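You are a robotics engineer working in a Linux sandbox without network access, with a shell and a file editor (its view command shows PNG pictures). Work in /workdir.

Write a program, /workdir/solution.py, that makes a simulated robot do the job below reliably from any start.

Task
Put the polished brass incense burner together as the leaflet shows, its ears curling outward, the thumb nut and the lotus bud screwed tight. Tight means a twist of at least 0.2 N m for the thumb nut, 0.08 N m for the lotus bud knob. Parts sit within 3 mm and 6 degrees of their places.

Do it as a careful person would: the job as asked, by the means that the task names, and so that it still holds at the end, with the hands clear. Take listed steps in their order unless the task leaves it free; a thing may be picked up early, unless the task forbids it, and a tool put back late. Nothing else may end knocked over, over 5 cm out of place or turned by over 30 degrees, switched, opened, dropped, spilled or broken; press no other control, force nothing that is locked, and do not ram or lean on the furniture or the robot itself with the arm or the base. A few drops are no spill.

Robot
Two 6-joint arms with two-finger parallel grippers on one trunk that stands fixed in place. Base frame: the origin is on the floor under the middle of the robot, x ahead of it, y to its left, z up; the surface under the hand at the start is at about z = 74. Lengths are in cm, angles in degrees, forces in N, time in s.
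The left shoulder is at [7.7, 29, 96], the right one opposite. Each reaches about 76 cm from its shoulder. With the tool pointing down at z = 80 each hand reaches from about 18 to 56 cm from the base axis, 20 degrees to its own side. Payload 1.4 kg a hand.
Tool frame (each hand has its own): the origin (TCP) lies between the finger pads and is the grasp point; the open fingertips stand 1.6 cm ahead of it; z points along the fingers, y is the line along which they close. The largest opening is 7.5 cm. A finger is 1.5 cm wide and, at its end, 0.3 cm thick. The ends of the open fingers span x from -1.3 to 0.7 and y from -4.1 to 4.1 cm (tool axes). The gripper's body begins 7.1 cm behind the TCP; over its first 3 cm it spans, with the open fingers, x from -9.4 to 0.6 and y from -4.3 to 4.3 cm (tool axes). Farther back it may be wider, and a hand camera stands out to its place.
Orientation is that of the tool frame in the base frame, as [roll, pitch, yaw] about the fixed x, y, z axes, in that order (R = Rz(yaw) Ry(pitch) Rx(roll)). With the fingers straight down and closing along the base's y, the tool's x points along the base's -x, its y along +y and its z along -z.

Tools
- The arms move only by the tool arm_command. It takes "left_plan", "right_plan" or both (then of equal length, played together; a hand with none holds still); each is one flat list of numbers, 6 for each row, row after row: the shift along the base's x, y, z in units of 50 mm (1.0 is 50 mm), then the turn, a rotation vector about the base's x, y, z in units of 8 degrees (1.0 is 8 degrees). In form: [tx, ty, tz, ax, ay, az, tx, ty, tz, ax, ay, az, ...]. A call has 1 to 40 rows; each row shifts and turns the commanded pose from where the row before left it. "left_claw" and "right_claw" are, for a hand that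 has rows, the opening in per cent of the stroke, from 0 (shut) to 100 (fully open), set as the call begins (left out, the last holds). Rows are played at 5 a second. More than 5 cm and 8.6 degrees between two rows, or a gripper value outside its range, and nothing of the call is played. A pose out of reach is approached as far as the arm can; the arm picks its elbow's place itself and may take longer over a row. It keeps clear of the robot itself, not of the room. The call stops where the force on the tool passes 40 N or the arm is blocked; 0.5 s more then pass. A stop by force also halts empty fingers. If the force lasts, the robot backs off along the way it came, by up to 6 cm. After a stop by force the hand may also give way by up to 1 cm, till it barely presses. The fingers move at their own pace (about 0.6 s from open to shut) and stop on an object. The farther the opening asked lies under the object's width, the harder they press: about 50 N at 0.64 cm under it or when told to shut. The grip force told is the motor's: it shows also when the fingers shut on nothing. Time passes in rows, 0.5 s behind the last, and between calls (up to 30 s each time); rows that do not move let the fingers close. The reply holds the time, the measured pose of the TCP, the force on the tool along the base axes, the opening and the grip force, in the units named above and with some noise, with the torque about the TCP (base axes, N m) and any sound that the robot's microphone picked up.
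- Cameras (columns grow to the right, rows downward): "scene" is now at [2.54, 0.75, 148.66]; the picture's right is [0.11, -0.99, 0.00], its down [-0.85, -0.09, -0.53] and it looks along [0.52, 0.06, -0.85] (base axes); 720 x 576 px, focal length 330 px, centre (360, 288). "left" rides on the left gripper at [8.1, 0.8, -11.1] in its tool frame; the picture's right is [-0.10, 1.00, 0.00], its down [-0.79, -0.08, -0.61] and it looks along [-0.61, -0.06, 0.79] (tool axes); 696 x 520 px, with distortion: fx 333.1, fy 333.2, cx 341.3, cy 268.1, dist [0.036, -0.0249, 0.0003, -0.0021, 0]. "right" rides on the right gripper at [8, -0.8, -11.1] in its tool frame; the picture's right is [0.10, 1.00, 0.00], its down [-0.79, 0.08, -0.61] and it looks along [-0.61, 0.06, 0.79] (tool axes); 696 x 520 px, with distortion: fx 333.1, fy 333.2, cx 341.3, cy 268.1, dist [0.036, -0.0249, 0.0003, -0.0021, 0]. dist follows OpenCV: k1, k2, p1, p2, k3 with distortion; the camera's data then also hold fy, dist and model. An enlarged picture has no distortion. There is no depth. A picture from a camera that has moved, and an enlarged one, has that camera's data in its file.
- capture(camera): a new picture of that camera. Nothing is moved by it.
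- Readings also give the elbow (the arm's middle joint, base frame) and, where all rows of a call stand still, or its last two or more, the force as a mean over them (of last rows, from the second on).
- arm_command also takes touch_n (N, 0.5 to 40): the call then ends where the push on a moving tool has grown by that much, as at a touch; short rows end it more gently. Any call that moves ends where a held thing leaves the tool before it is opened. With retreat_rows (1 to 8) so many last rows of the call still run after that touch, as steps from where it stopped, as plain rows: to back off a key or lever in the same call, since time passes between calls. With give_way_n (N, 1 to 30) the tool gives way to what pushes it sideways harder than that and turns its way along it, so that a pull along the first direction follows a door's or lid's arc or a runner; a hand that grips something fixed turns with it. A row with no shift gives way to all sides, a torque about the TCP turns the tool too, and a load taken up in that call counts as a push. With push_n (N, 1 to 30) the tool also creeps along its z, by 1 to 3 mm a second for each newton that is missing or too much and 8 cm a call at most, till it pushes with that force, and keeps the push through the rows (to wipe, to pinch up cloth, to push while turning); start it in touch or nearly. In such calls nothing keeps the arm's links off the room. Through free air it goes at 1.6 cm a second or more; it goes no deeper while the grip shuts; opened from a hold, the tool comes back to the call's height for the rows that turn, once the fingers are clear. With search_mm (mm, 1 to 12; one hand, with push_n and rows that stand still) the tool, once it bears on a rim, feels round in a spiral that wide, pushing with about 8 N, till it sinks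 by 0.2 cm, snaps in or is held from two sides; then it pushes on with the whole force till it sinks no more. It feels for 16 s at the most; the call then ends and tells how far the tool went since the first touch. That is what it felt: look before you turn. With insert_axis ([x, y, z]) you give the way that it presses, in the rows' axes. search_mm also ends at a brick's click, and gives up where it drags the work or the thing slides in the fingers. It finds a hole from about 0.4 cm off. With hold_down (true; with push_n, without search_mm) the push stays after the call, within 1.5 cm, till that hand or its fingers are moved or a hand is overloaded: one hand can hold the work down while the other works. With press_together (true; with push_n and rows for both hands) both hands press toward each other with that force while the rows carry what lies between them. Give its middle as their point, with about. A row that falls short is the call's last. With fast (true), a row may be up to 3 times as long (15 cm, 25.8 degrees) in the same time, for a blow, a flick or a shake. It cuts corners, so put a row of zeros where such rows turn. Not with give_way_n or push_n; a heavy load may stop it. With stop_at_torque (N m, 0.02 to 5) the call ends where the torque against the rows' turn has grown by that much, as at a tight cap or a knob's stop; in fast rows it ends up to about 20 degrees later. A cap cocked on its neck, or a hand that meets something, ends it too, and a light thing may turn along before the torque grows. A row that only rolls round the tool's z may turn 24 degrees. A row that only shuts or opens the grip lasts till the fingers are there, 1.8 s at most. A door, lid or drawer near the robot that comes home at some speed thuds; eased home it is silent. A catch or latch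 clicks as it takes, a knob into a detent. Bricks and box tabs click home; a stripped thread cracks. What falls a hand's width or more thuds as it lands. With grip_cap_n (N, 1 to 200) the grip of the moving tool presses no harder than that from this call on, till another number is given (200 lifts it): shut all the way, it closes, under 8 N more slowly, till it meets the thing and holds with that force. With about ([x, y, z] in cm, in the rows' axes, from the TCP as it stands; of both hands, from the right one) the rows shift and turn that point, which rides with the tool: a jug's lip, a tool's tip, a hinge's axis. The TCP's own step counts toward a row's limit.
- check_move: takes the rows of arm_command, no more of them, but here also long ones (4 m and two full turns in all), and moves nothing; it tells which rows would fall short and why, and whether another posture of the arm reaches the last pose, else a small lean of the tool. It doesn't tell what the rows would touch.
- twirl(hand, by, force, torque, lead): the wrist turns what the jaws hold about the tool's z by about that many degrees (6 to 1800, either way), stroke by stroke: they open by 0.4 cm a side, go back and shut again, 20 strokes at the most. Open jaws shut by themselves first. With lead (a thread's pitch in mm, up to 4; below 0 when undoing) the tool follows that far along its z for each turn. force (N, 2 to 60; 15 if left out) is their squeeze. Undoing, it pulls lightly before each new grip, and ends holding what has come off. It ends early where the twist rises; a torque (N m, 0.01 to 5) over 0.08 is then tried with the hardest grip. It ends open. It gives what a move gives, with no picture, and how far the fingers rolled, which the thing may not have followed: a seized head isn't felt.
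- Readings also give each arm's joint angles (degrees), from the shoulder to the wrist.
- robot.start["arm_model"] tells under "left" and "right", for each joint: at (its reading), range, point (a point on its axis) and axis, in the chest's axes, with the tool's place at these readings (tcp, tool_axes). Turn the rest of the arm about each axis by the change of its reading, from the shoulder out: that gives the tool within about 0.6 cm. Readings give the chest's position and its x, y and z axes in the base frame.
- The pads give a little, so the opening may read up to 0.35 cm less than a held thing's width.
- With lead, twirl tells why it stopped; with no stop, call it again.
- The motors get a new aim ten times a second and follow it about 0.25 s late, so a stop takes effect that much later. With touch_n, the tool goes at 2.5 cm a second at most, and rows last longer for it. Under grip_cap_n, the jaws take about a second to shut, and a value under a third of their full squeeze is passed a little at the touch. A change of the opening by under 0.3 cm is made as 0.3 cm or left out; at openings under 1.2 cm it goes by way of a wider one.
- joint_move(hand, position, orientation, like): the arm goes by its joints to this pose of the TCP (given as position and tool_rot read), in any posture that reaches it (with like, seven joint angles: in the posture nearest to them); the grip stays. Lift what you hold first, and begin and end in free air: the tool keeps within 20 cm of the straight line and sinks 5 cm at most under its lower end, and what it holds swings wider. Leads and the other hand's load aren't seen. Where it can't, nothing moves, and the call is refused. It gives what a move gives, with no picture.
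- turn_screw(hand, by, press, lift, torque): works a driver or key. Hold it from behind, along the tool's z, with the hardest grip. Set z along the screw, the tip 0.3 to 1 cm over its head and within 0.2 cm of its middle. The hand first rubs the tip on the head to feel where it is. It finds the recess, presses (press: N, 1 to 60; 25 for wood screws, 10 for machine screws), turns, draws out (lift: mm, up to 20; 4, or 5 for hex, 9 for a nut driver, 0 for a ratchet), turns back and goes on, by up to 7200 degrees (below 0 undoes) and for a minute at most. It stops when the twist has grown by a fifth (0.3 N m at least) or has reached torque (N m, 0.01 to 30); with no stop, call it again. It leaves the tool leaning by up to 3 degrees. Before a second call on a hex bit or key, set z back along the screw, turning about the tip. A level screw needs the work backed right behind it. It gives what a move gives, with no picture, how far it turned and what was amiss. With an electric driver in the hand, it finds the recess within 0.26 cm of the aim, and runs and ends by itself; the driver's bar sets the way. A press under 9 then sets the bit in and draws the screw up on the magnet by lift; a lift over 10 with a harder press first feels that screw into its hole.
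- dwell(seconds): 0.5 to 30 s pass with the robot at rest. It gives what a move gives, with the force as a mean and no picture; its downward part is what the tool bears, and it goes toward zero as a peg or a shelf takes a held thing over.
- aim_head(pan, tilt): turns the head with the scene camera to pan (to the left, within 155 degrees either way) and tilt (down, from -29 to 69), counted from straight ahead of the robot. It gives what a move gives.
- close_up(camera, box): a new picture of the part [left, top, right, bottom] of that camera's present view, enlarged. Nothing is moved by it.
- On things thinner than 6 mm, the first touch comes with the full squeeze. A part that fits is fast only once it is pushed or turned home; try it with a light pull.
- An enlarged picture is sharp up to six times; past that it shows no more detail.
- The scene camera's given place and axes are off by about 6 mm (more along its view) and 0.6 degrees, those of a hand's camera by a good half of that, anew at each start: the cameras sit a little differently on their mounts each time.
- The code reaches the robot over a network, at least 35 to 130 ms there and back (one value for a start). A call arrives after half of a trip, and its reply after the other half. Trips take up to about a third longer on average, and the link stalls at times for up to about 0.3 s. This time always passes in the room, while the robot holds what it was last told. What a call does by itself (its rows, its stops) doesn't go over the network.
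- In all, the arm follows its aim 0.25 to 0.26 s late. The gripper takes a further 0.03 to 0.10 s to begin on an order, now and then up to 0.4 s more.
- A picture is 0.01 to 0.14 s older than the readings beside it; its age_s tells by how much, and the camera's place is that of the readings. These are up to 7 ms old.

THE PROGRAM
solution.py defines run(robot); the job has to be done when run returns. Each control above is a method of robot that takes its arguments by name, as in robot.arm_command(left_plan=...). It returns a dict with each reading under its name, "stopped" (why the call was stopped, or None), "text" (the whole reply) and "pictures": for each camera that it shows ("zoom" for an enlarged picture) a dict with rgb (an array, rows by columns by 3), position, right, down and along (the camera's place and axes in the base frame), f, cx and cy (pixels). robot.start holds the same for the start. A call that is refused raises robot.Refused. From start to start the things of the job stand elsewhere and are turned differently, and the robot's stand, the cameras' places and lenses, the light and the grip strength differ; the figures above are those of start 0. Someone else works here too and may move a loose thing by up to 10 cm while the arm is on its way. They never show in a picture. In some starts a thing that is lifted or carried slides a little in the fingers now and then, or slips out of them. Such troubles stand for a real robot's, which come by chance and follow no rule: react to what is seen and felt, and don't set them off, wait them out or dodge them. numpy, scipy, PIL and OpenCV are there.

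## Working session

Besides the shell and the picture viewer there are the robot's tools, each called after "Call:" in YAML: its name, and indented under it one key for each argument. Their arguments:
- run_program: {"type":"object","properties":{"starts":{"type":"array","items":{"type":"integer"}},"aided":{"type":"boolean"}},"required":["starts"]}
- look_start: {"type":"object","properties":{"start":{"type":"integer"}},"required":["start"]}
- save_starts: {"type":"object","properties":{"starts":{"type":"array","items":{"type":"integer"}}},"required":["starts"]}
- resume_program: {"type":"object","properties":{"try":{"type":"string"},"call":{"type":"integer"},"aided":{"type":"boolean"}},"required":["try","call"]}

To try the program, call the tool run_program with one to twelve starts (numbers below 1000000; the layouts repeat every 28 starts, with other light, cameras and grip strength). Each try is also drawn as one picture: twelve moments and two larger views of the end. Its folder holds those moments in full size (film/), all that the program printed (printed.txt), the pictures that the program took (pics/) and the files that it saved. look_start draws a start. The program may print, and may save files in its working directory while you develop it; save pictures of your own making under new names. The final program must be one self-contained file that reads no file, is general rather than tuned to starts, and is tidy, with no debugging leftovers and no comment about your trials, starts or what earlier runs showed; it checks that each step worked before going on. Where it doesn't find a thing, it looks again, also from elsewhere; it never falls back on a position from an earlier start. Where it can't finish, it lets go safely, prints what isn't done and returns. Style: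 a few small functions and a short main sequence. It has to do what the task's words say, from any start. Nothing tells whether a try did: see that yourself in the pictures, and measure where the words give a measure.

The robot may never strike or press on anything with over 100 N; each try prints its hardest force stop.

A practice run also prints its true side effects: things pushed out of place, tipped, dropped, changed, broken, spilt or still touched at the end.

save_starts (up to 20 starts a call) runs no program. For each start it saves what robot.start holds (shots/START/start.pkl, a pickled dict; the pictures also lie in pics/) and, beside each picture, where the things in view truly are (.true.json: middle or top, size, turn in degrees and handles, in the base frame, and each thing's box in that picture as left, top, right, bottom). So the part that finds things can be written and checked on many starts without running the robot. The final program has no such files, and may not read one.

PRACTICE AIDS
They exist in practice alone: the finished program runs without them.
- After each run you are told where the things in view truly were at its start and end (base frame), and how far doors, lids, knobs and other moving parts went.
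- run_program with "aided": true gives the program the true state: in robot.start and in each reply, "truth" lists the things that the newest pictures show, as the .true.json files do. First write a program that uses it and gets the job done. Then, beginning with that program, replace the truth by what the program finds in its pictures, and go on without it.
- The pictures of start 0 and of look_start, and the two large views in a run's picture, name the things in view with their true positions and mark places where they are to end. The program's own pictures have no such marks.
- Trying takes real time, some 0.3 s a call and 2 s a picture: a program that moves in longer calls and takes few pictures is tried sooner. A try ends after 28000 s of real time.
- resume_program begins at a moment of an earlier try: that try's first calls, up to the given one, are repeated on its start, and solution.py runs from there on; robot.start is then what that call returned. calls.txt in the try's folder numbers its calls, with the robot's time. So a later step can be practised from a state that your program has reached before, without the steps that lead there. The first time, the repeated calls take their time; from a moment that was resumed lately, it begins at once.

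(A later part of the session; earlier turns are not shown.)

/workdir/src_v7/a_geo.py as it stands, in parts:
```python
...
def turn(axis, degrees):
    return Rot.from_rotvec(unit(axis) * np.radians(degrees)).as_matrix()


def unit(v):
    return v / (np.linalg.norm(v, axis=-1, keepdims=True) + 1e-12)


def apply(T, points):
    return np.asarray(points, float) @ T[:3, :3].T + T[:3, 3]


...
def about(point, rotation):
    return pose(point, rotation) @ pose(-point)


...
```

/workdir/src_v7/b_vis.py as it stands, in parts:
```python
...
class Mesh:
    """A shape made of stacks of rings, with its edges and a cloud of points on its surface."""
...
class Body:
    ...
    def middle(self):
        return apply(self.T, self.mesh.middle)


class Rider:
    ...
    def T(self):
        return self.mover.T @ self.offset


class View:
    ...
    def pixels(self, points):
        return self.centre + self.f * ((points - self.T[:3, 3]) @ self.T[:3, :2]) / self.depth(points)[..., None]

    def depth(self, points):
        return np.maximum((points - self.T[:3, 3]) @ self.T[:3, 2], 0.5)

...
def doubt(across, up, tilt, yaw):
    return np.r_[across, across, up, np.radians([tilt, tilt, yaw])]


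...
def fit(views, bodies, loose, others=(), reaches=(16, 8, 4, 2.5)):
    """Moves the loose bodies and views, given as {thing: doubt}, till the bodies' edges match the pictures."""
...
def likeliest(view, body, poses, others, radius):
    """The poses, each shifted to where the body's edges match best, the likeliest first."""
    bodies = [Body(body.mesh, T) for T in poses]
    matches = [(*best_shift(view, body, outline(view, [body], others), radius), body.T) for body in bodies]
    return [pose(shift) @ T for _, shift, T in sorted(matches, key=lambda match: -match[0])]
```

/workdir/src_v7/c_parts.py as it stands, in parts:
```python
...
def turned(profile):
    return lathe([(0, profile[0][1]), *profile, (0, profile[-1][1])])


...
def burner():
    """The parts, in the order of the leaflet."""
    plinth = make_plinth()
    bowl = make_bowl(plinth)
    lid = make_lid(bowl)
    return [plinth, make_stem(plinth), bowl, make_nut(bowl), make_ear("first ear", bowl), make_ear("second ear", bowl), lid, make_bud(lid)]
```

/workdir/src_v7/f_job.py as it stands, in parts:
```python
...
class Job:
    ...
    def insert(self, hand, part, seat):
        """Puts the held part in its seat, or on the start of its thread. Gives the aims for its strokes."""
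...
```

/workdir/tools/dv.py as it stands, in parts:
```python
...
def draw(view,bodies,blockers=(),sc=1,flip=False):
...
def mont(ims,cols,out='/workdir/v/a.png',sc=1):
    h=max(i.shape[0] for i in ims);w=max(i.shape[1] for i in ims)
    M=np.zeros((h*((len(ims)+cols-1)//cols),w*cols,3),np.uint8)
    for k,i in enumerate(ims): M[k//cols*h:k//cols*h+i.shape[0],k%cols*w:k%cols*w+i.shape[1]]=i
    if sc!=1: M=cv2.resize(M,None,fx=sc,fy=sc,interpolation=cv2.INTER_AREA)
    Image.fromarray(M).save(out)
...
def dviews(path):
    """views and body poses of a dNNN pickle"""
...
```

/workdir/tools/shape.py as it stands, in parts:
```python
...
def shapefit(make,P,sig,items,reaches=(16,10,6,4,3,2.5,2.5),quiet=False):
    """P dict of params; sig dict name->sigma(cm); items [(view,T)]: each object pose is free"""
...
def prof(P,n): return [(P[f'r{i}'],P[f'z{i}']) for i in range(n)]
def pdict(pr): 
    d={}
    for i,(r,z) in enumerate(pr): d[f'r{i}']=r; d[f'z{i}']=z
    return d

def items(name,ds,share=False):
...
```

View /tmp/m1.jpg

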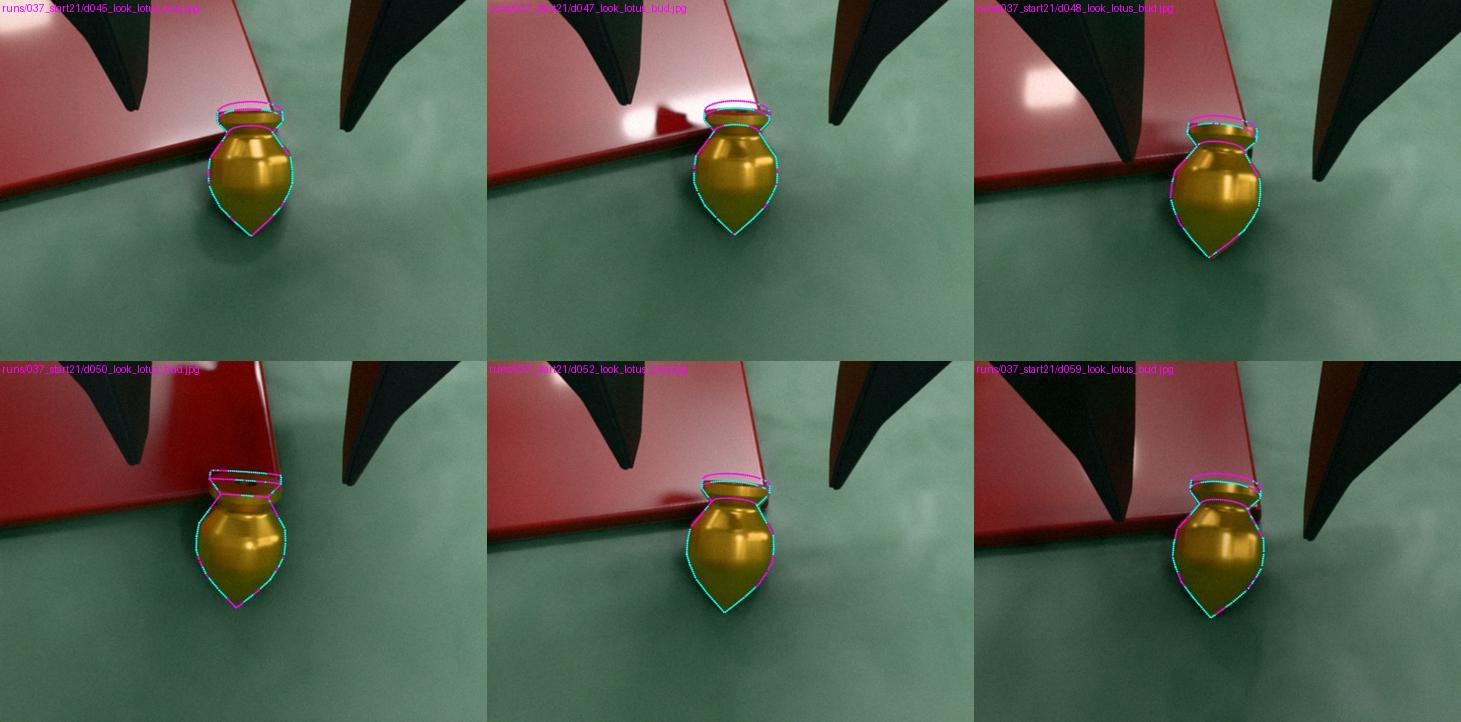

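View /tmp/m2.jpg

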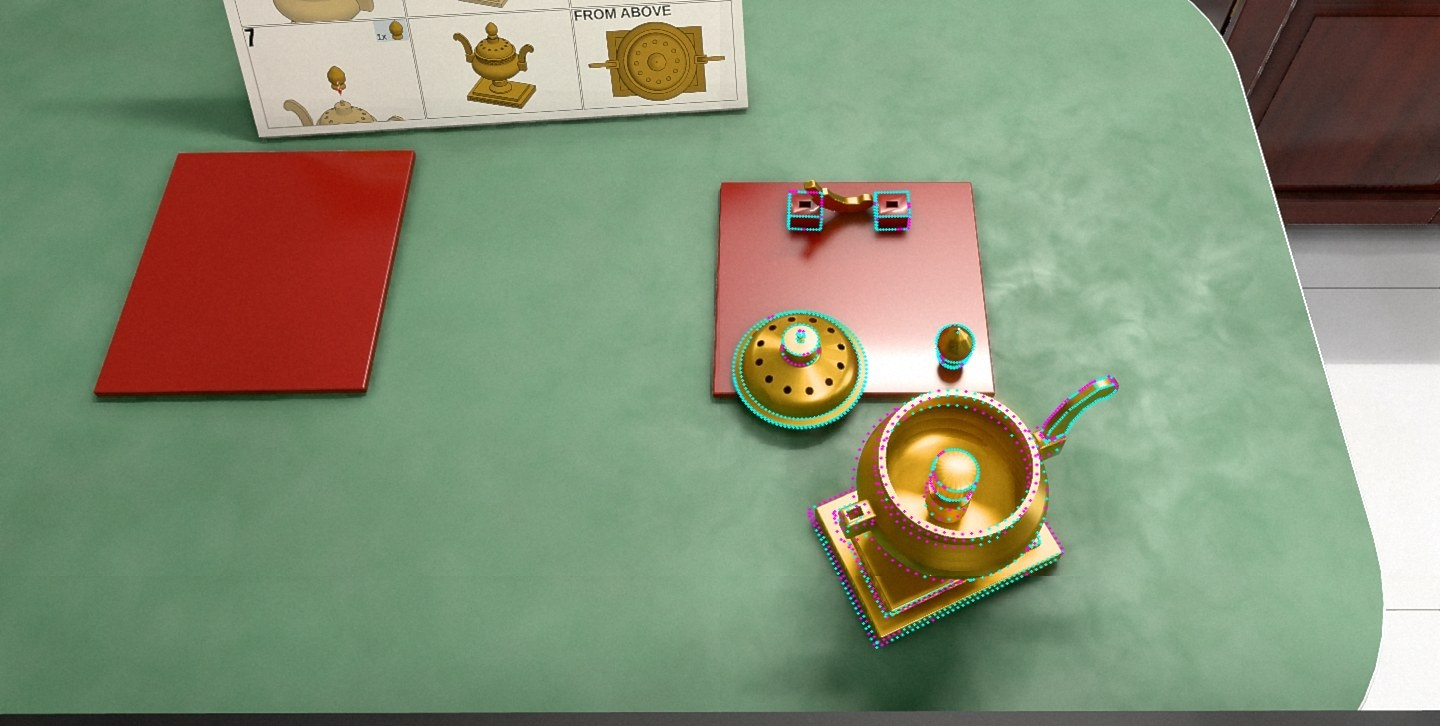

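```bash
cd /workdir; cat src/b_vis.py; cat tools/dv.py
```

```text
# Shapes and pictures

def lathe(profile, n=48):
    a = np.arange(n) * 2 * np.pi / n
    return np.array([np.c_[r * np.cos(a), r * np.sin(a), np.full(n, z)] for r, z in profile])


def capped(rings):
    rings = np.array(rings, float)
    return np.array([rings[0] * 0 + rings[0].mean(0), *rings, rings[-1] * 0 + rings[-1].mean(0)])


def box(x, y, z0, z1, at=0.0):
    return capped([[(at + i * x / 2, j * y / 2, z) for i, j in ((1, 1), (-1, 1), (-1, -1), (1, -1))] for z in (z0, z1)])


class Mesh:
    """A shape made of stacks of rings, with its edges and a cloud of points on its surface."""

    def __init__(self, *stacks):
        self.stacks, faces, edges = stacks, [], []
        for P in stacks:
            Q = np.roll(P, -1, 1)
            N = unit(np.cross(Q[1:] - P[:-1], P[1:] - Q[:-1]))
            faces += [np.stack(t, 2).reshape(-1, 3, 3) for t in ((P[:-1], Q[:-1], Q[1:]), (P[:-1], Q[1:], P[1:]))]
            edges += [np.stack(e, 2).reshape(-1, 4, 3) for e in
                      ((P[1:-1], Q[1:-1], N[:-1], N[1:]), (P[:-1], P[1:], np.roll(N, 1, 1), N))]
        self.faces, self.edges = np.concatenate(faces), np.concatenate(edges)
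        self.sharp = (self.edges[:, 2] * self.edges[:, 3]).sum(1) < 0.8
        points = np.linspace(self.edges[:, 0], self.edges[:, 1], 12).reshape(-1, 3)
        self.cloud = points[np.unique(np.round(points / 0.8), axis=0, return_index=True)[1]]
        self.middle, extent = (points.min(0) + points.max(0)) / 2, np.ptp(points, axis=0)
        self.size, self.breadth = extent.max(), max(extent[:2].min(), 2.5)


class Body:
    def __init__(self, mesh, T=None):
        self.mesh, self.T, self.mover = mesh, T, self

    def cloud(self):
        return apply(self.T, self.mesh.cloud)

    def middle(self):
        return apply(self.T, self.mesh.middle)


class Rider:
    """A shape that rides with the camera of a view: the fingers, or what they hold."""

    def __init__(self, view, mesh, T):
        self.mover, self.mesh, self.offset = view, mesh, inv(view.T) @ T

    @property
    def T(self):
        return self.mover.T @ self.offset


class View:
    """A picture without distortion and the pose T of its camera."""

    def __init__(self, picture):
        U, _, V = np.linalg.svd(np.array([picture[k] for k in ("right", "down", "along")], float).T)
        self.read = self.T = pose(picture["position"], U @ V)
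        self.f, self.centre = picture["f"], np.array([picture["cx"], picture["cy"]]) - 0.5
        self.rgb = np.asarray(picture["rgb"]).astype(np.float32)
        self.size = np.array(self.rgb.shape[1::-1])
        r, g, b = cv2.split(cv2.GaussianBlur(self.rgb, (0, 0), 1.0) + 14)
        self.features = np.dstack([np.sqrt(r + g + b) / 12, 1.3 * (g - b) / (g + b), 1.3 * (r - g) / (r + g)])
        self.maps = {}

    def pixels(self, points):
        return self.centre + self.f * ((points - self.T[:3, 3]) @ self.T[:3, :2]) / self.depth(points)[..., None]

    def depth(self, points):
        return np.maximum((points - self.T[:3, 3]) @ self.T[:3, 2], 0.5)

    def at_height(self, pixels, z):
        rays = (pixels - self.centre) / self.f @ self.T[:3, :2].T + self.T[:3, 2]
        return self.T[:3, 3] + rays * (z - self.T[2, 3]) / np.minimum(rays[..., 2:], -0.01)

    def normals(self, points, directions):
        d = unit(self.pixels(points + 0.01 * directions) - self.pixels(points))
        return np.c_[-d[:, 1], d[:, 0]]

    def unhidden(self, points, faces):
        """Which points lie in the picture and behind none of the triangles."""
        uv, t, z = self.pixels(points), self.pixels(faces), self.depth(faces)
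        seen = ((uv > 4) & (uv < self.size - 5)).all(1)
        e1, e2 = t[:, 1] - t[:, 0], t[:, 2] - t[:, 0]
        area = e1[:, 0] * e2[:, 1] - e1[:, 1] * e2[:, 0]
        front = (area < -1e-3) & (z.min(1) > 1)
        t, z, e1, e2, area = t[front], z[front], e1[front], e2[front], area[front]
        low, high, u, v = t.min(1), t.max(1), uv[:, :1], uv[:, 1:]
        i, j = np.nonzero((u >= low[:, 0]) & (u <= high[:, 0]) & (v >= low[:, 1]) & (v <= high[:, 1]))
        d = uv[i] - t[j, 0]
        a = (d[:, 0] * e2[j, 1] - d[:, 1] * e2[j, 0]) / area[j]
        b = (e1[j, 0] * d[:, 1] - e1[j, 1] * d[:, 0]) / area[j]
        nearness = (1 - a - b) / z[j, 0] + a / z[j, 1] + b / z[j, 2]
        seen[i[(a > -1e-3) & (b > -1e-3) & (a + b < 1.001) & (nearness * (self.depth(points)[i] - 0.15) > 1)]] = False
        return seen

    def edge_maps(self, shrink):
        """Edge strength in eight directions, in the picture shrunk by that factor."""
        if shrink not in self.maps:
            small = cv2.resize(self.features, None, fx=1 / shrink, fy=1 / shrink, interpolation=cv2.INTER_AREA)
            gy, gx = np.gradient(small, axis=(0, 1))
            s = [norm(gx * np.cos(a) + gy * np.sin(a), axis=2) for a in np.arange(8) * np.pi / 8]
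            s = np.array([cv2.GaussianBlur((e / (e + 0.05)).astype(np.float32), (0, 0), 0.7) for e in s])
            self.maps[shrink] = np.pad(s - 0.7 * np.roll(s, 4, 0), ((0, 0), (64, 64), (64, 64)))
        return self.maps[shrink]


def visible(view, body, others, count=600):
    """Points along those edges of the body that the view should show, and their directions, in the body's frame."""
    a, b, n1, n2 = body.mesh.edges.transpose(1, 0, 2)
    ray = apply(inv(body.T), view.T[:3, 3]) - a
    front1, front2 = (ray * n1).sum(1) > 0, (ray * n2).sum(1) > 0
    drawn = (front1 != front2) | (body.mesh.sharp & front1)
    a, b = a[drawn], b[drawn]
    length = norm(view.pixels(apply(body.T, a)) - view.pixels(apply(body.T, b)), axis=1)
    total = np.cumsum(length)
    at = np.arange(1, total[-1], max(3.0, total[-1] / count))
    i = np.searchsorted(total, at)
    points = b[i] + (a - b)[i] * ((total[i] - at) / length[i])[:, None]
    faces = np.concatenate([apply(o.T, o.mesh.faces) for o in {body, *others}])
    seen = view.unhidden(apply(body.T, points), faces)
    return points[seen], unit(b - a)[i][seen]


def nearest_edges(view, body, points, directions, reach):
    """For each point: its pixel, its normal, and the offset and strength of the likeliest edge within reach pixels."""
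    world = apply(body.T, points)
    uv, n = view.pixels(world), view.normals(world, directions @ body.T[:3, :3].T)
    t = np.arange(-int(reach) - 3, int(reach) + 4)
    line, along = uv[:, None] + t[:, None] * n[:, None], 1.5 * n[:, None, ::-1] * [1, -1]
    f = sum(cv2.remap(view.features, np.float32(line + k * along), None, cv2.INTER_LINEAR, borderMode=cv2.BORDER_REPLICATE)
            for k in (-1, 0, 1)) / 3
    s = norm(f[:, 2:] - f[:, :-2], axis=2)
    s, t = s / (s + 0.08), t[2:-2]
    a, b, c = s[:, :-2], s[:, 1:-1], s[:, 2:]
    merit = b * ((b >= a) & (b > c)) * np.exp(-(t / reach) ** 2)
    i, k = np.arange(len(s)), merit.argmax(1)
    a, b, c = a[i, k], b[i, k], c[i, k]
    offset = t[k] + np.clip(0.5 * (c - a) / (2 * b - a - c + 1e-9), -0.5, 0.5)
    return uv, n, offset, np.where(merit[i, k] > 0, np.clip((b - 0.15) / 0.45, 0, 1), 0)


def doubt(across, up, tilt, yaw):
    return np.r_[across, across, up, np.radians([tilt, tilt, yaw])]


class Match:
    """From how many edge points the pictures (rows) show of the bodies (columns), and how many they should."""

    def __init__(self, shown, expected):
        self.share, self.support = shown.sum() / (expected.sum() + 3), (shown - 0.4 * expected).sum()
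        self.of_views, self.of_bodies = (shown.sum(axis) / (expected.sum(axis) + 3) for axis in (1, 0))


def fit(views, bodies, loose, others=(), reaches=(16, 8, 4, 2.5)):
    """Moves the loose bodies and views, given as {thing: doubt}, till the bodies' edges match the pictures."""
    index = {thing: slice(6 * i, 6 * i + 6) for i, thing in enumerate(loose)}
    first = [thing.T for thing in loose]
    prior = np.concatenate(list(loose.values())) ** -2.0
    for reach in reaches:
        pairs = [(i, j, view, body, *visible(view, body, [*bodies, *others])) for i, view in enumerate(views)
                 for j, body in enumerate(bodies) if {view, body.mover} & index.keys() and body.mover is not view]
        for _ in range(4):
            H, g = np.diag(prior), prior * np.concatenate([difference(thing.T, T) for thing, T in zip(loose, first)])
            counts = np.zeros((2, len(views), len(bodies)))
            for i, j, view, body, points, directions in (pair for pair in pairs if len(pair[-1]) > 3):
                uv, n, offset, strength = nearest_edges(view, body, points, directions, reach)
                world = apply(body.T, points)
                G = np.c_[view.f * n, -((uv - view.centre) * n).sum(1)] @ view.T[:3, :3].T / view.depth(world)[:, None]
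                J = np.zeros((len(world), len(g)))
                for thing, sign in ((body.mover, 1), (view, -1)):
                    if thing in index:
                        J[:, index[thing]] = sign * np.c_[G, np.cross(world - thing.T[:3, 3], G)]
                weight = strength / (reach ** 2 + (2.5 * offset) ** 2)
                H, g = H + J.T @ (J * weight[:, None]), g + J.T @ (weight * offset)
                counts[:, i, j] = strength[np.abs(offset) < 1.5].sum(), len(points)
            step = np.linalg.solve(H, g)
            for thing in loose:
                thing.T = nudged(thing.T, step[index[thing]])
    return Match(*counts)


def best_fit(views, bodies, thing, guesses, leeway, others, reaches):
    """Fits one of the views or bodies where it is, then from one guess after the other till one matches clearly. Keeps the best."""
    first, tries = thing.T, []
    for thing.T in chain([first, first], guesses):
        tries.append((fit(views, bodies, {thing: leeway}, others, reaches if tries else reaches[-2:]), thing.T))
        if tries[-1][0].share > 0.7:
            break
    match, thing.T = max(tries, key=lambda t: t[0].support + 25 * (t is tries[0]))
    dbg('   guesses', np.round([t[0].share for t in tries], 2), np.round([t[0].support for t in tries]), level=2)  # dbg
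    return match


def outline(view, bodies, others):
    """Points along the bodies' edges that the view should show, and their directions."""
    edges = [(body.T, *visible(view, body, [*bodies, *others], 200)) for body in bodies]
    return np.concatenate([np.stack([apply(T, points), directions @ T[:3, :3].T]) for T, points, directions in edges], axis=1)


def best_shift(view, body, edges, radius):
    """How well edges near the body match at best when they are shifted across the view by up to radius cm, and that shift."""
    scale = view.f / view.depth(body.middle())
    shrink = max(1, round(scale * radius / 40 + 0.5), round(scale * body.mesh.size / 130))
    if edges.shape[1] < 10:
        return 0.0, np.zeros(3)
    n, pixels = view.normals(*edges), np.clip(view.pixels(edges[0]), 0, view.size - shrink - 1)
    bins = np.round(np.arctan2(n[:, 1], n[:, 0]) * 8 / np.pi).astype(int) % 8
    maps, r = view.edge_maps(shrink), int(scale * radius / shrink) + 1
    corners = ((pixels + 0.5) / shrink).astype(int) + 64 - r
    score = sum(maps[b, v:v + 2 * r + 1, u:u + 2 * r + 1] for b, (u, v) in zip(bins, corners)) / (len(bins) + 10)
    v, u = np.unravel_index(score.argmax(), score.shape)
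    return float(score.max()), view.T[:3, :2] @ [u - r, v - r] * shrink / scale


def likeliest(view, body, poses, others, radius):
    """The poses, each shifted to where the body's edges match best, the likeliest first."""
    bodies = [Body(body.mesh, T) for T in poses]
    matches = [(*best_shift(view, body, outline(view, [body], others), radius), body.T) for body in bodies]
    return [pose(shift) @ T for _, shift, T in sorted(matches, key=lambda match: -match[0])]
import json,pickle,glob,os,sys,time
from PIL import Image
for _f in sorted(glob.glob('/workdir/src/[a-w]_*.py')):
    exec(compile(open(_f).read(),_f,'exec'))
np.set_printoptions(suppress=True,linewidth=200,precision=2)
def readpose(r,s): return pose(r[s+'_position'],Rot.from_euler('xyz',r[s+'_tool_rot'],degrees=True).as_matrix())
def dd(A,B):
    d=difference(A,B); return np.r_[d[:3],np.degrees(d[3:])]
def load(path):
    path=path.replace('.png',''); p=json.load(open(path+'.json')); p['rgb']=np.array(Image.open(path+'.png').convert('RGB'))
    v=View(p); v.name=path; return v
def draw(view,bodies,blockers=(),sc=1,flip=False):
    im=cv2.resize(view.rgb.astype(np.uint8),None,fx=sc,fy=sc,interpolation=cv2.INTER_CUBIC)
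    for b in bodies:
        P,D=visible(view,b,[*bodies,*blockers],500)[:2]
        if len(P)<1: continue
        uv,n,o,s=nearest_edges(view,b,P,D,2.5)
        for p,oo,ss in zip(uv,o,s):
            cv2.circle(im,tuple(np.round(((p+.5)*sc-.5)*16).astype(int)),14,(0,255,255) if abs(oo)<1.5 and ss>.3 else (255,0,255),-1,cv2.LINE_AA,4)
    return np.ascontiguousarray(im[::-1,::-1]) if flip else im
def mont(ims,cols,out='/workdir/v/a.png',sc=1):
    h=max(i.shape[0] for i in ims);w=max(i.shape[1] for i in ims)
    M=np.zeros((h*((len(ims)+cols-1)//cols),w*cols,3),np.uint8)
    for k,i in enumerate(ims): M[k//cols*h:k//cols*h+i.shape[0],k%cols*w:k%cols*w+i.shape[1]]=i
    if sc!=1: M=cv2.resize(M,None,fx=sc,fy=sc,interpolation=cv2.INTER_AREA)
    Image.fromarray(M).save(out)
def at(x,y,z,yaw=0): return pose([x,y,z],turn(Z,yaw))
import builtins
builtins.dbg=lambda *a,level=1: print(*a)
builtins.dbg_view=lambda *a: None
class _F: pass
def dviews(path):
    """views and body poses of a dNNN pickle"""
    path=glob.glob(path+'*.pkl')[0]; d=pickle.load(open(path,'rb')); run=os.path.dirname(path); out=[]
    js=[(f,json.load(open(f))) for f in sorted(glob.glob(run+'/pics/*zoom.json'))]
    for T,read,f,c,call,fg in d['views']:
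        name=min(js,key=lambda j:norm(np.array(j[1]['position'])-read[:3,3])+abs(j[1]['f']-f)+norm(np.array([j[1]['cx'],j[1]['cy']])-.5-c))[0]
        v=load(name[:-5]); v.T=T; out.append(v)
        if fg: v.fingers=Body(Mesh(*fingers(fg[1])),fg[0]); v.gap=fg[1]
    return out,dict(d['bodies'])
```

```bash
cd /workdir; for r in runs/028_* runs/030_* runs/037_*; do grep -B4 -E 'REPLY.*left the tool' $r/log.txt | grep -E 'grip |lift|travel|left the tool|stroke|sink' | sed -E "s/\[\('stopped.*//" | cut -c1-130 | sed "s#^#${r#runs/} #"; done | grep -E 'grip |left the tool' | cut -c1-110
```

```text
028_start0 [36 133s] grip stem 4.15 49.7 [ 0.05  0.07 -0.12 -0.07 -0.11  0.06]
028_start0 [38 140s] REPLY stopped in row 4 (left hand): the held thing left the tool; the commanded pose is n
028_start4 [76 309s] REPLY stopped in row 5 (left hand): the held thing left the tool; the commanded pose is n
028_start6 [68 263s] grip bowl 0.45 56.9 [-0.28  0.03  0.03 -0.01  0.79 -0.03]
028_start6 [69 268s] REPLY stopped in row 19 (left hand): the held thing left the tool; the commanded pose is 
028_start8 [34 150s] grip stem 4.13 56.6 [0.06 0.05 0.09 0.11 0.07 0.04]
028_start8 [35 153s] REPLY stopped in row 9 (left hand): the held thing left the tool; the commanded pose is n
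030_start0 [253 804s] grip first ear 2.2 50.0 [-0.04 -0.04  0.19  0.04 -0.07 -0.13]
030_start0 [255 809s] REPLY stopped in row 6 (right hand): the held thing left the tool; the commanded pose is
030_start11 [60 201s] grip stem 4.14 57.6 [-0.05 -0.01  0.01  0.12 -0.11 -0.14]
030_start11 [62 209s] REPLY stopped in row 4 (left hand): the held thing left the tool; the commanded pose is 
030_start11 [341 1214s] grip lid 2.49 57.5 [-0.07 -0.01  0.01 -0.1   0.22  0.28]
030_start11 [343 1222s] REPLY stopped in row 8 (right hand): the held thing left the tool; the commanded pose 
030_start4 [39 128s] grip stem 4.15 53.7 [-0.02 -0.02  0.04 -0.11  0.11  0.26]
030_start4 [41 135s] REPLY stopped in row 7 (left hand): the held thing left the tool; the commanded pose is n
030_start4 [386 1351s] grip lotus bud 2.58 54.7 [ 0.07  0.01  0.23 -0.12 -0.23  0.29]
030_start4 [387 1354s] REPLY stopped in row 8 (right hand): the held thing left the tool; the commanded pose i
030_start5 [63 208s] grip stem 4.13 55.4 [-0.01  0.04  0.08 -0.06 -0.03 -0.1 ]
030_start5 [64 210s] REPLY stopped in row 9 (left hand): the held thing left the tool; the commanded pose is n
030_start5 [122 406s] REPLY stopped in row 13 (left hand): the held thing left the tool; the commanded pose is
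030_start9 [39 151s] grip stem 4.08 51.2 [ 0.02 -0.04 -0.05  0.05 -0.14 -0.21]
030_start9 [40 154s] REPLY stopped in row 8 (left hand): the held thing left the tool; the commanded pose is n
030_start9 [56 195s] grip stem 4.08 50.7 [ 0.   -0.01  0.02  0.17 -0.13 -0.12]
030_start9 [58 203s] REPLY stopped in row 4 (left hand): the held thing left the tool; the commanded pose is n
037_start15 [366 1673s] grip lotus bud 2.58 51.0 [ 0.09  0.09 -0.03  0.19 -0.26 -0.03]
037_start15 [368 1683s] REPLY stopped in row 6 (right hand): the held thing left the tool; the commanded pose 
037_start16 [42 169s] grip stem 4.13 53.1 [-0.11 -0.02 -0.1  -0.07  0.   -0.25]
037_start16 [44 177s] REPLY stopped in row 5 (left hand): the held thing left the tool; the commanded pose is 
037_start16 [317 1209s] grip second ear 2.21 52.8 [ 0.06 -0.02  0.17 -0.04 -0.22  0.08]
037_start16 [319 1221s] REPLY stopped in row 5 (left hand): the held thing left the tool; the commanded pose i
```

```bash
cd /workdir; export OMP_NUM_THREADS=1; cat > tools/t21.py <<'E'
import sys; sys.path.insert(0,'/workdir/tools')
from dv import *
P={p.name:p for p in burner()}; ims=[]
for d in ('d045','d048','d050'):
    (v,),B=dviews('/workdir/runs/037_start21/'+d); p=P['lotus bud']; T0=B['lotus bud']; res=[]
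    ax=unit(np.cross(T0[:3,2],Z)); mid=apply(T0,p.shape.middle)
    for a in range(-40,41,10):
        p.T=likeliest(v,p,[about(mid,turn(ax,a))@T0],[v.fingers],1)[0]
        m=fit([v],[p],{p:doubt(1,1,10,10)},[v.fingers],(14,10,6,4,2.5)); res.append((m.share,p.T))
        print(d,a,round(m.share,2),p.T[:3,2],p.middle())
    p.T=max(res,key=lambda r:r[0])[1]
    c=v.pixels(p.middle()).astype(int); r=int(2.6*v.f/v.depth(p.middle()))
    for b in ([],[p]):
        im=draw(v,b,[v.fingers],2)[2*max(0,c[1]-r):2*(c[1]+r),2*max(0,c[0]-r):2*(c[0]+r)][::-1,::-1]; ims.append(cv2.resize(im,(480,480)))
mont(ims[::2]+ims[1::2],3,'/tmp/a.png')
E
python3 tools/t21.py
```

```text
d045 -40 0.52 [-0.7   0.22 -0.68] [ 38.63 -23.97  74.91]
d045 -30 0.67 [-0.78  0.25 -0.58] [ 38.65 -23.97  75.06]
d045 -20 0.67 [-0.78  0.25 -0.57] [ 38.66 -23.97  75.03]
d045 -10 0.53 [-0.9   0.28 -0.34] [ 38.51 -23.93  75.53]
d045 0 0.57 [-0.92  0.29 -0.26] [ 38.61 -23.96  75.28]
d045 10 0.58 [-0.92  0.29 -0.25] [ 38.6  -23.96  75.3 ]
d045 20 0.56 [-0.92  0.3  -0.24] [ 38.57 -23.95  75.36]
d045 30 0.39 [-0.91  0.24  0.35] [ 38.63 -23.95  75.31]
d045 40 0.41 [-0.87  0.24  0.43] [ 38.64 -23.96  75.25]
d048 -40 0.41 [-0.63  0.23 -0.74] [ 38.77 -23.91  75.23]
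d048 -30 0.47 [-0.63  0.22 -0.74] [ 38.82 -23.92  75.17]
d048 -20 0.6 [-0.76  0.27 -0.6 ] [ 38.68 -23.9   75.4 ]
d048 -10 0.63 [-0.76  0.27 -0.59] [ 38.67 -23.89  75.4 ]
d048 0 0.64 [-0.76  0.27 -0.59] [ 38.65 -23.89  75.43]
d048 10 0.53 [-0.88  0.31 -0.36] [ 38.63 -23.87  75.6 ]
d048 20 0.47 [-0.91  0.3  -0.29] [ 38.9  -23.96  74.9 ]
d048 30 0.44 [-0.93  0.3   0.2 ] [ 38.68 -23.88  75.54]
d048 40 0.47 [-0.92  0.3   0.26] [ 38.68 -23.88  75.52]
d050 -40 0.45 [-0.6   0.23 -0.77] [ 38.59 -23.82  75.44]
d050 -30 0.45 [-0.61  0.22 -0.76] [ 38.59 -23.82  75.41]
d050 -20 0.64 [-0.72  0.26 -0.64] [ 38.56 -23.82  75.49]
d050 -10 0.64 [-0.8   0.28 -0.53] [ 38.62 -23.84  75.52]
d050 0 0.54 [-0.9   0.3  -0.33] [ 38.62 -23.85  75.81]
d050 10 0.52 [-0.9   0.3  -0.32] [ 38.64 -23.85  75.76]
d050 20 0.57 [-0.94  0.28  0.2 ] [ 38.56 -23.82  75.91]
d050 30 0.56 [-0.94  0.28  0.2 ] [ 38.56 -23.82  75.91]
d050 40 0.57 [-0.93  0.29  0.22] [ 38.55 -23.82  75.94]
```

View /tmp/a.png

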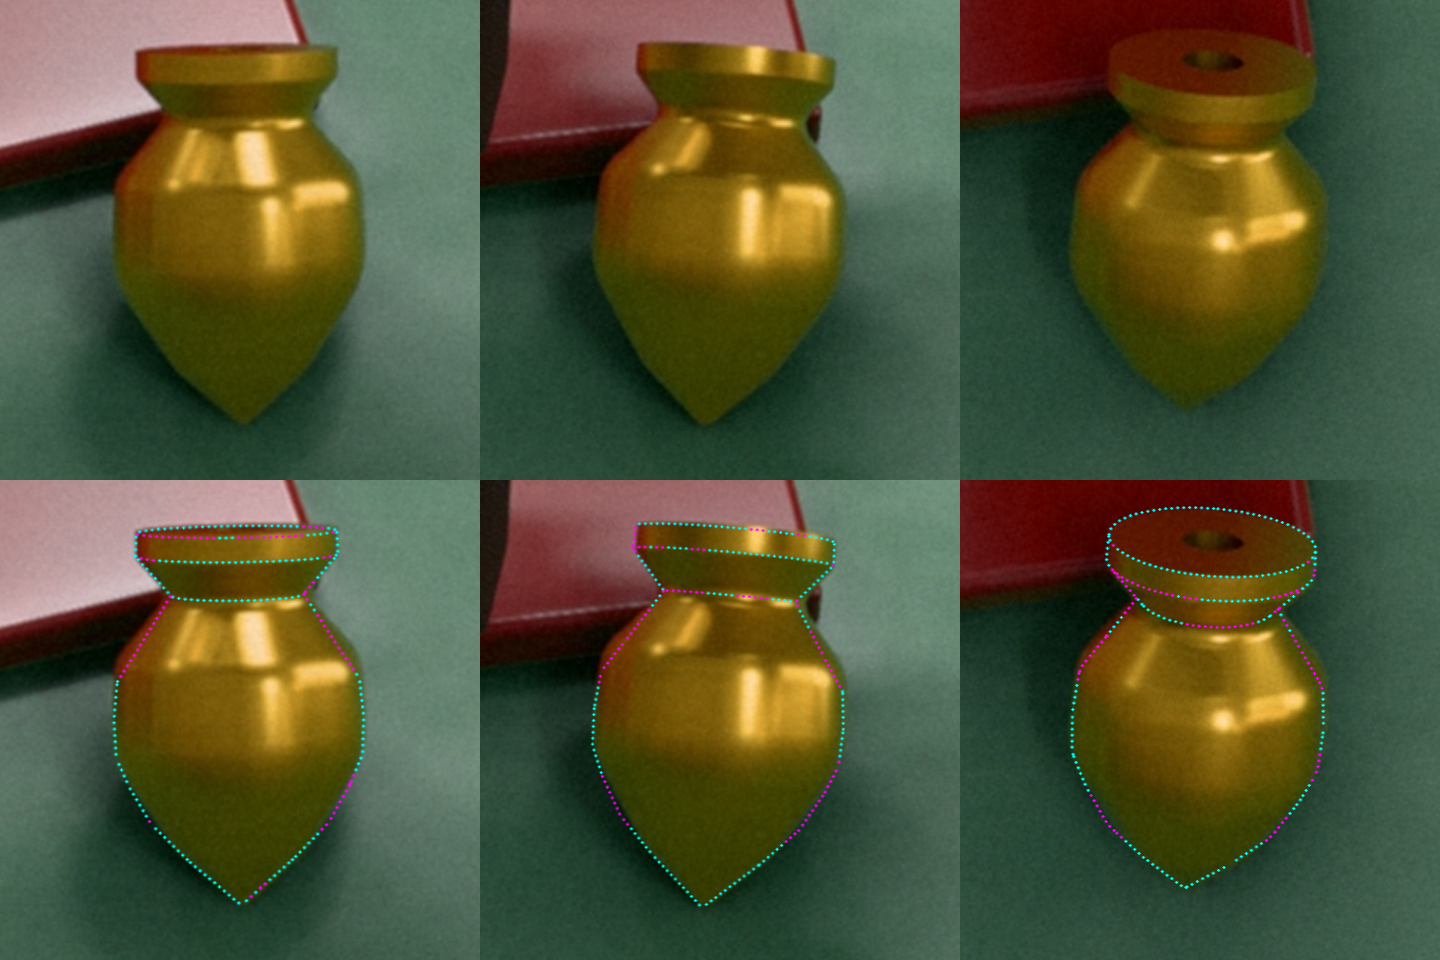

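```bash
cd /workdir; cat tools/shape.py; grep -h ' look ' runs/037_*/log.txt runs/030_*/log.txt | sed -E 's/^\[[^]]*\] look ([a-z ]+) ([0-9.]+) .*/\1|\2/' | python3 -c "
import sys,collections,numpy as np
d=collections.defaultdict(list)
for l in sys.stdin:
    a,b=l.strip().split('|'); d[a].append(float(b))
for k,v in d.items(): print(k,len(v),np.round(np.percentile(v,[0,5,10,25,50,90]),2), sorted(v)[:8])"
```

```text
import sys; sys.path.insert(0,'/workdir/tools')
from dv import *
def shapefit(make,P,sig,items,reaches=(16,10,6,4,3,2.5,2.5),quiet=False):
    """P dict of params; sig dict name->sigma(cm); items [(view,T)]: each object pose is free"""
    names=[k for k in P if sig.get(k,sig['*'])>0]; P=dict(P); P0=dict(P)
    ids=[]; [ids.append(id(T)) for v,T in items if id(T) not in ids]; slot=[ids.index(id(T)) for v,T in items]; uniq=[Body(None,items[slot.index(k)][1].copy()) for k in range(len(ids))]
    bodies=[uniq[k] for k in slot]; first=[T.copy() for v,T in items]
    for reach in reaches:
      for it in range(3):
        M=make(P); dM=[(make({**P,k:P[k]+1e-3}).edges[:,:2]-M.edges[:,:2])/1e-3 for k in names]
        n=len(names); N=n+6*len(uniq); H=np.zeros((N,N)); g=np.zeros(N)
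        for i,k in enumerate(names): w=sig.get(k,sig['*'])**-2; H[i,i]=w; g[i]=w*(P0[k]-P[k])
        rep=[]
        for j,((v,_),b) in enumerate(zip(items,bodies)):
            b.mesh=M; s=n+6*slot[j]
            pp=getattr(v,'pr',(1.5,.08)); pr=np.r_[np.ones(3)*pp[0],np.ones(3)*pp[1]]**-2; H[s:s+6,s:s+6]+=np.diag(pr); g[s:s+6]+=pr*difference(b.T,first[j])
            a,c,n1,n2=M.edges.transpose(1,0,2); ray=apply(np.linalg.inv(b.T),v.T[:3,3])-a
            f1,f2=(ray*n1).sum(1)>0,(ray*n2).sum(1)>0; idx=np.nonzero((f1!=f2)|(M.sharp&f1))[0]
            L=np.linalg.norm(v.pixels(apply(b.T,a[idx]))-v.pixels(apply(b.T,c[idx])),axis=1); tot=np.cumsum(L)
            t=np.arange(1,tot[-1],max(3,tot[-1]/1200)); i=np.searchsorted(tot,t); fr=((tot[i]-t)/L[i])[:,None]; e=idx[i]
            p=c[e]+(a[e]-c[e])*fr; ok=v.unhidden(apply(b.T,p),np.concatenate([apply(b.T,M.faces)]+[apply(o.T,o.mesh.faces) for o in getattr(v,"block",[])])); p,e,fr=p[ok],e[ok],fr[ok]
            uv,nn,off,st=nearest_edges(v,b,p,unit(c[e]-a[e]),reach); X=apply(b.T,p)
            G=np.c_[nn,-((uv-v.centre)*nn).sum(1)/v.f]@v.T[:3,:3].T*(v.f/v.depth(X))[:,None]
            J=np.zeros((len(X),N)); J[:,s:s+6]=np.c_[G,np.cross(X-b.T[:3,3],G)]
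            Gl=G@b.T[:3,:3]
            for q,d in enumerate(dM): J[:,q]=((d[e,1]+(d[e,0]-d[e,1])*fr)*Gl).sum(1)
            w=st/(1+(2.5*off/reach)**2)/reach**2
            H+=J.T@(J*w[:,None]); g+=J.T@(w*off); rep.append(np.mean(st*(abs(off)<1.5)))
        st=np.linalg.solve(H,g)
        for i,k in enumerate(names): P[k]+=st[i]
        for j,b in enumerate(uniq): b.T=nudged(b.T,st[n+6*j:n+6*j+6])
    sd=np.sqrt(np.diag(np.linalg.inv(H)))
    if not quiet:
        print('found',np.round(rep,2)); print(', '.join(f'{k}={P[k]:.3f}'+(f'(+-{sd[names.index(k)]:.2f})' if k in names and sd[names.index(k)]>.015 else '') for k in P))
    for b in bodies: b.mesh=make(P)
    return P,bodies
def prof(P,n): return [(P[f'r{i}'],P[f'z{i}']) for i in range(n)]
def pdict(pr): 
    d={}
    for i,(r,z) in enumerate(pr): d[f'r{i}']=r; d[f'z{i}']=z
    return d

def items(name,ds,share=False):
    parts={p.name:p for p in burner()}; out=[]
    for d in ds:
        vs,b=dviews(d)
        for v in vs:
            v.block=[Body(parts[k].shape,T) for k,T in b.items() if k!=name]+[w.fingers for w in vs]
            out.append((v,b[name] if share else b[name].copy()))
    return out
plinth 43 [0.22 0.72 0.72 0.76 0.8  0.87] [0.22, 0.24, 0.72, 0.72, 0.72, 0.73, 0.73, 0.74]
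stem 46 [0.88 0.89 0.89 0.9  0.92 0.95] [0.88, 0.89, 0.89, 0.89, 0.89, 0.89, 0.89, 0.9]
bowl 41 [0.29 0.81 0.83 0.86 0.87 0.9 ] [0.29, 0.74, 0.81, 0.82, 0.83, 0.83, 0.84, 0.85]
thumb nut 73 [0.32 0.73 0.76 0.8  0.88 0.93] [0.32, 0.38, 0.67, 0.71, 0.74, 0.74, 0.76, 0.76]
first ear 34 [0.67 0.67 0.68 0.7  0.71 0.74] [0.67, 0.67, 0.67, 0.68, 0.68, 0.69, 0.69, 0.7]
second ear 30 [0.64 0.65 0.67 0.69 0.72 0.74] [0.64, 0.65, 0.66, 0.67, 0.68, 0.68, 0.68, 0.69]
lid 30 [0.66 0.76 0.8  0.81 0.83 0.91] [0.66, 0.74, 0.79, 0.8, 0.8, 0.81, 0.81, 0.81]
lotus bud 108 [0.48 0.55 0.6  0.67 0.74 0.83] [0.48, 0.52, 0.53, 0.53, 0.54, 0.55, 0.55, 0.55]
```

```bash
cd /workdir; export OMP_NUM_THREADS=1; cat > tools/t21b.py <<'E'
import sys; sys.path.insert(0,'/workdir/tools')
from shape import *
P={p.name:p for p in burner()}; p=P['lotus bud']; its=[]
for d,a in (('d045',-25),('d048',-10),('d050',-20)):
    (v,),B=dviews('/workdir/runs/037_start21/'+d); T0=B['lotus bud']; ax=unit(np.cross(T0[:3,2],Z)); mid=apply(T0,p.shape.middle)
    p.T=likeliest(v,p,[about(mid,turn(ax,a))@T0],[v.fingers],1)[0]; fit([v],[p],{p:doubt(1,1,10,10)},[v.fingers],(14,10,6,4,2.5)); v.block=[v.fingers]; its.append((v,p.T))
for n in (14,15,17,19,20):
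    fs=sorted(glob.glob(f'/workdir/runs/037_start{n}/*look_lotus_bud.pkl'))[1::3]
    its+=items('lotus bud',[f[:-4] for f in fs])
    fs=sorted(glob.glob(f'/workdir/runs/037_start{n}/*observe_lotus_bud.pkl'))
    its+=items('lotus bud',[fs[2][:-4],fs[-1][:-4]],share=True)
pr=[(1.09, 0), (1.1, 0.3), (0.72, 0.7), (1.15, 1.2), (1.33, 1.55), (1.35, 2), (1.33, 2.4), (1.2, 2.7),(0.97, 3.1), (0.58, 3.5), (0.02, 4)]
sig={'*':0.1,'z0':0,'r10':0,**{f'z{i}':0.03 for i in range(3,10)}}
Q,b=shapefit(lambda Q:Mesh(turned(prof(Q,11))),pdict(pr),sig,its,(6,4,3,2.5,2.5))
print([(round(r,2),round(z,2)) for r,z in np.array(prof(Q,11)).tolist()])
E
python3 tools/t21b.py
```

```text
found [0.84 0.87 0.83 0.96 0.94 0.79 0.86 0.91 0.79 0.85 0.93 0.93 0.87 0.89 0.89 0.89 0.86 0.83 0.85 0.86 0.89 0.92 0.65 0.82 0.87 0.85 0.88 0.83 0.74 0.91 0.86 0.85 0.75 0.85 0.85 0.66 0.89]
r0=1.085, z0=0.000, r1=1.094, z1=0.298, r2=0.729, z2=0.680, r3=1.182(+-0.02), z3=1.220(+-0.02), r4=1.322, z4=1.496(+-0.02), r5=1.353, z5=2.007(+-0.03), r6=1.328, z6=2.406, r7=1.175(+-0.02), z7=2.693(+-0.03), r8=0.909(+-0.02), z8=3.102(+-0.03), r9=0.634(+-0.02), z9=3.477(+-0.02), r10=0.020, z10=4.011
[(1.08, 0.0), (1.09, 0.3), (0.73, 0.68), (1.18, 1.22), (1.32, 1.5), (1.35, 2.01), (1.33, 2.41), (1.17, 2.69), (0.91, 3.1), (0.63, 3.48), (0.02, 4.01)]
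```

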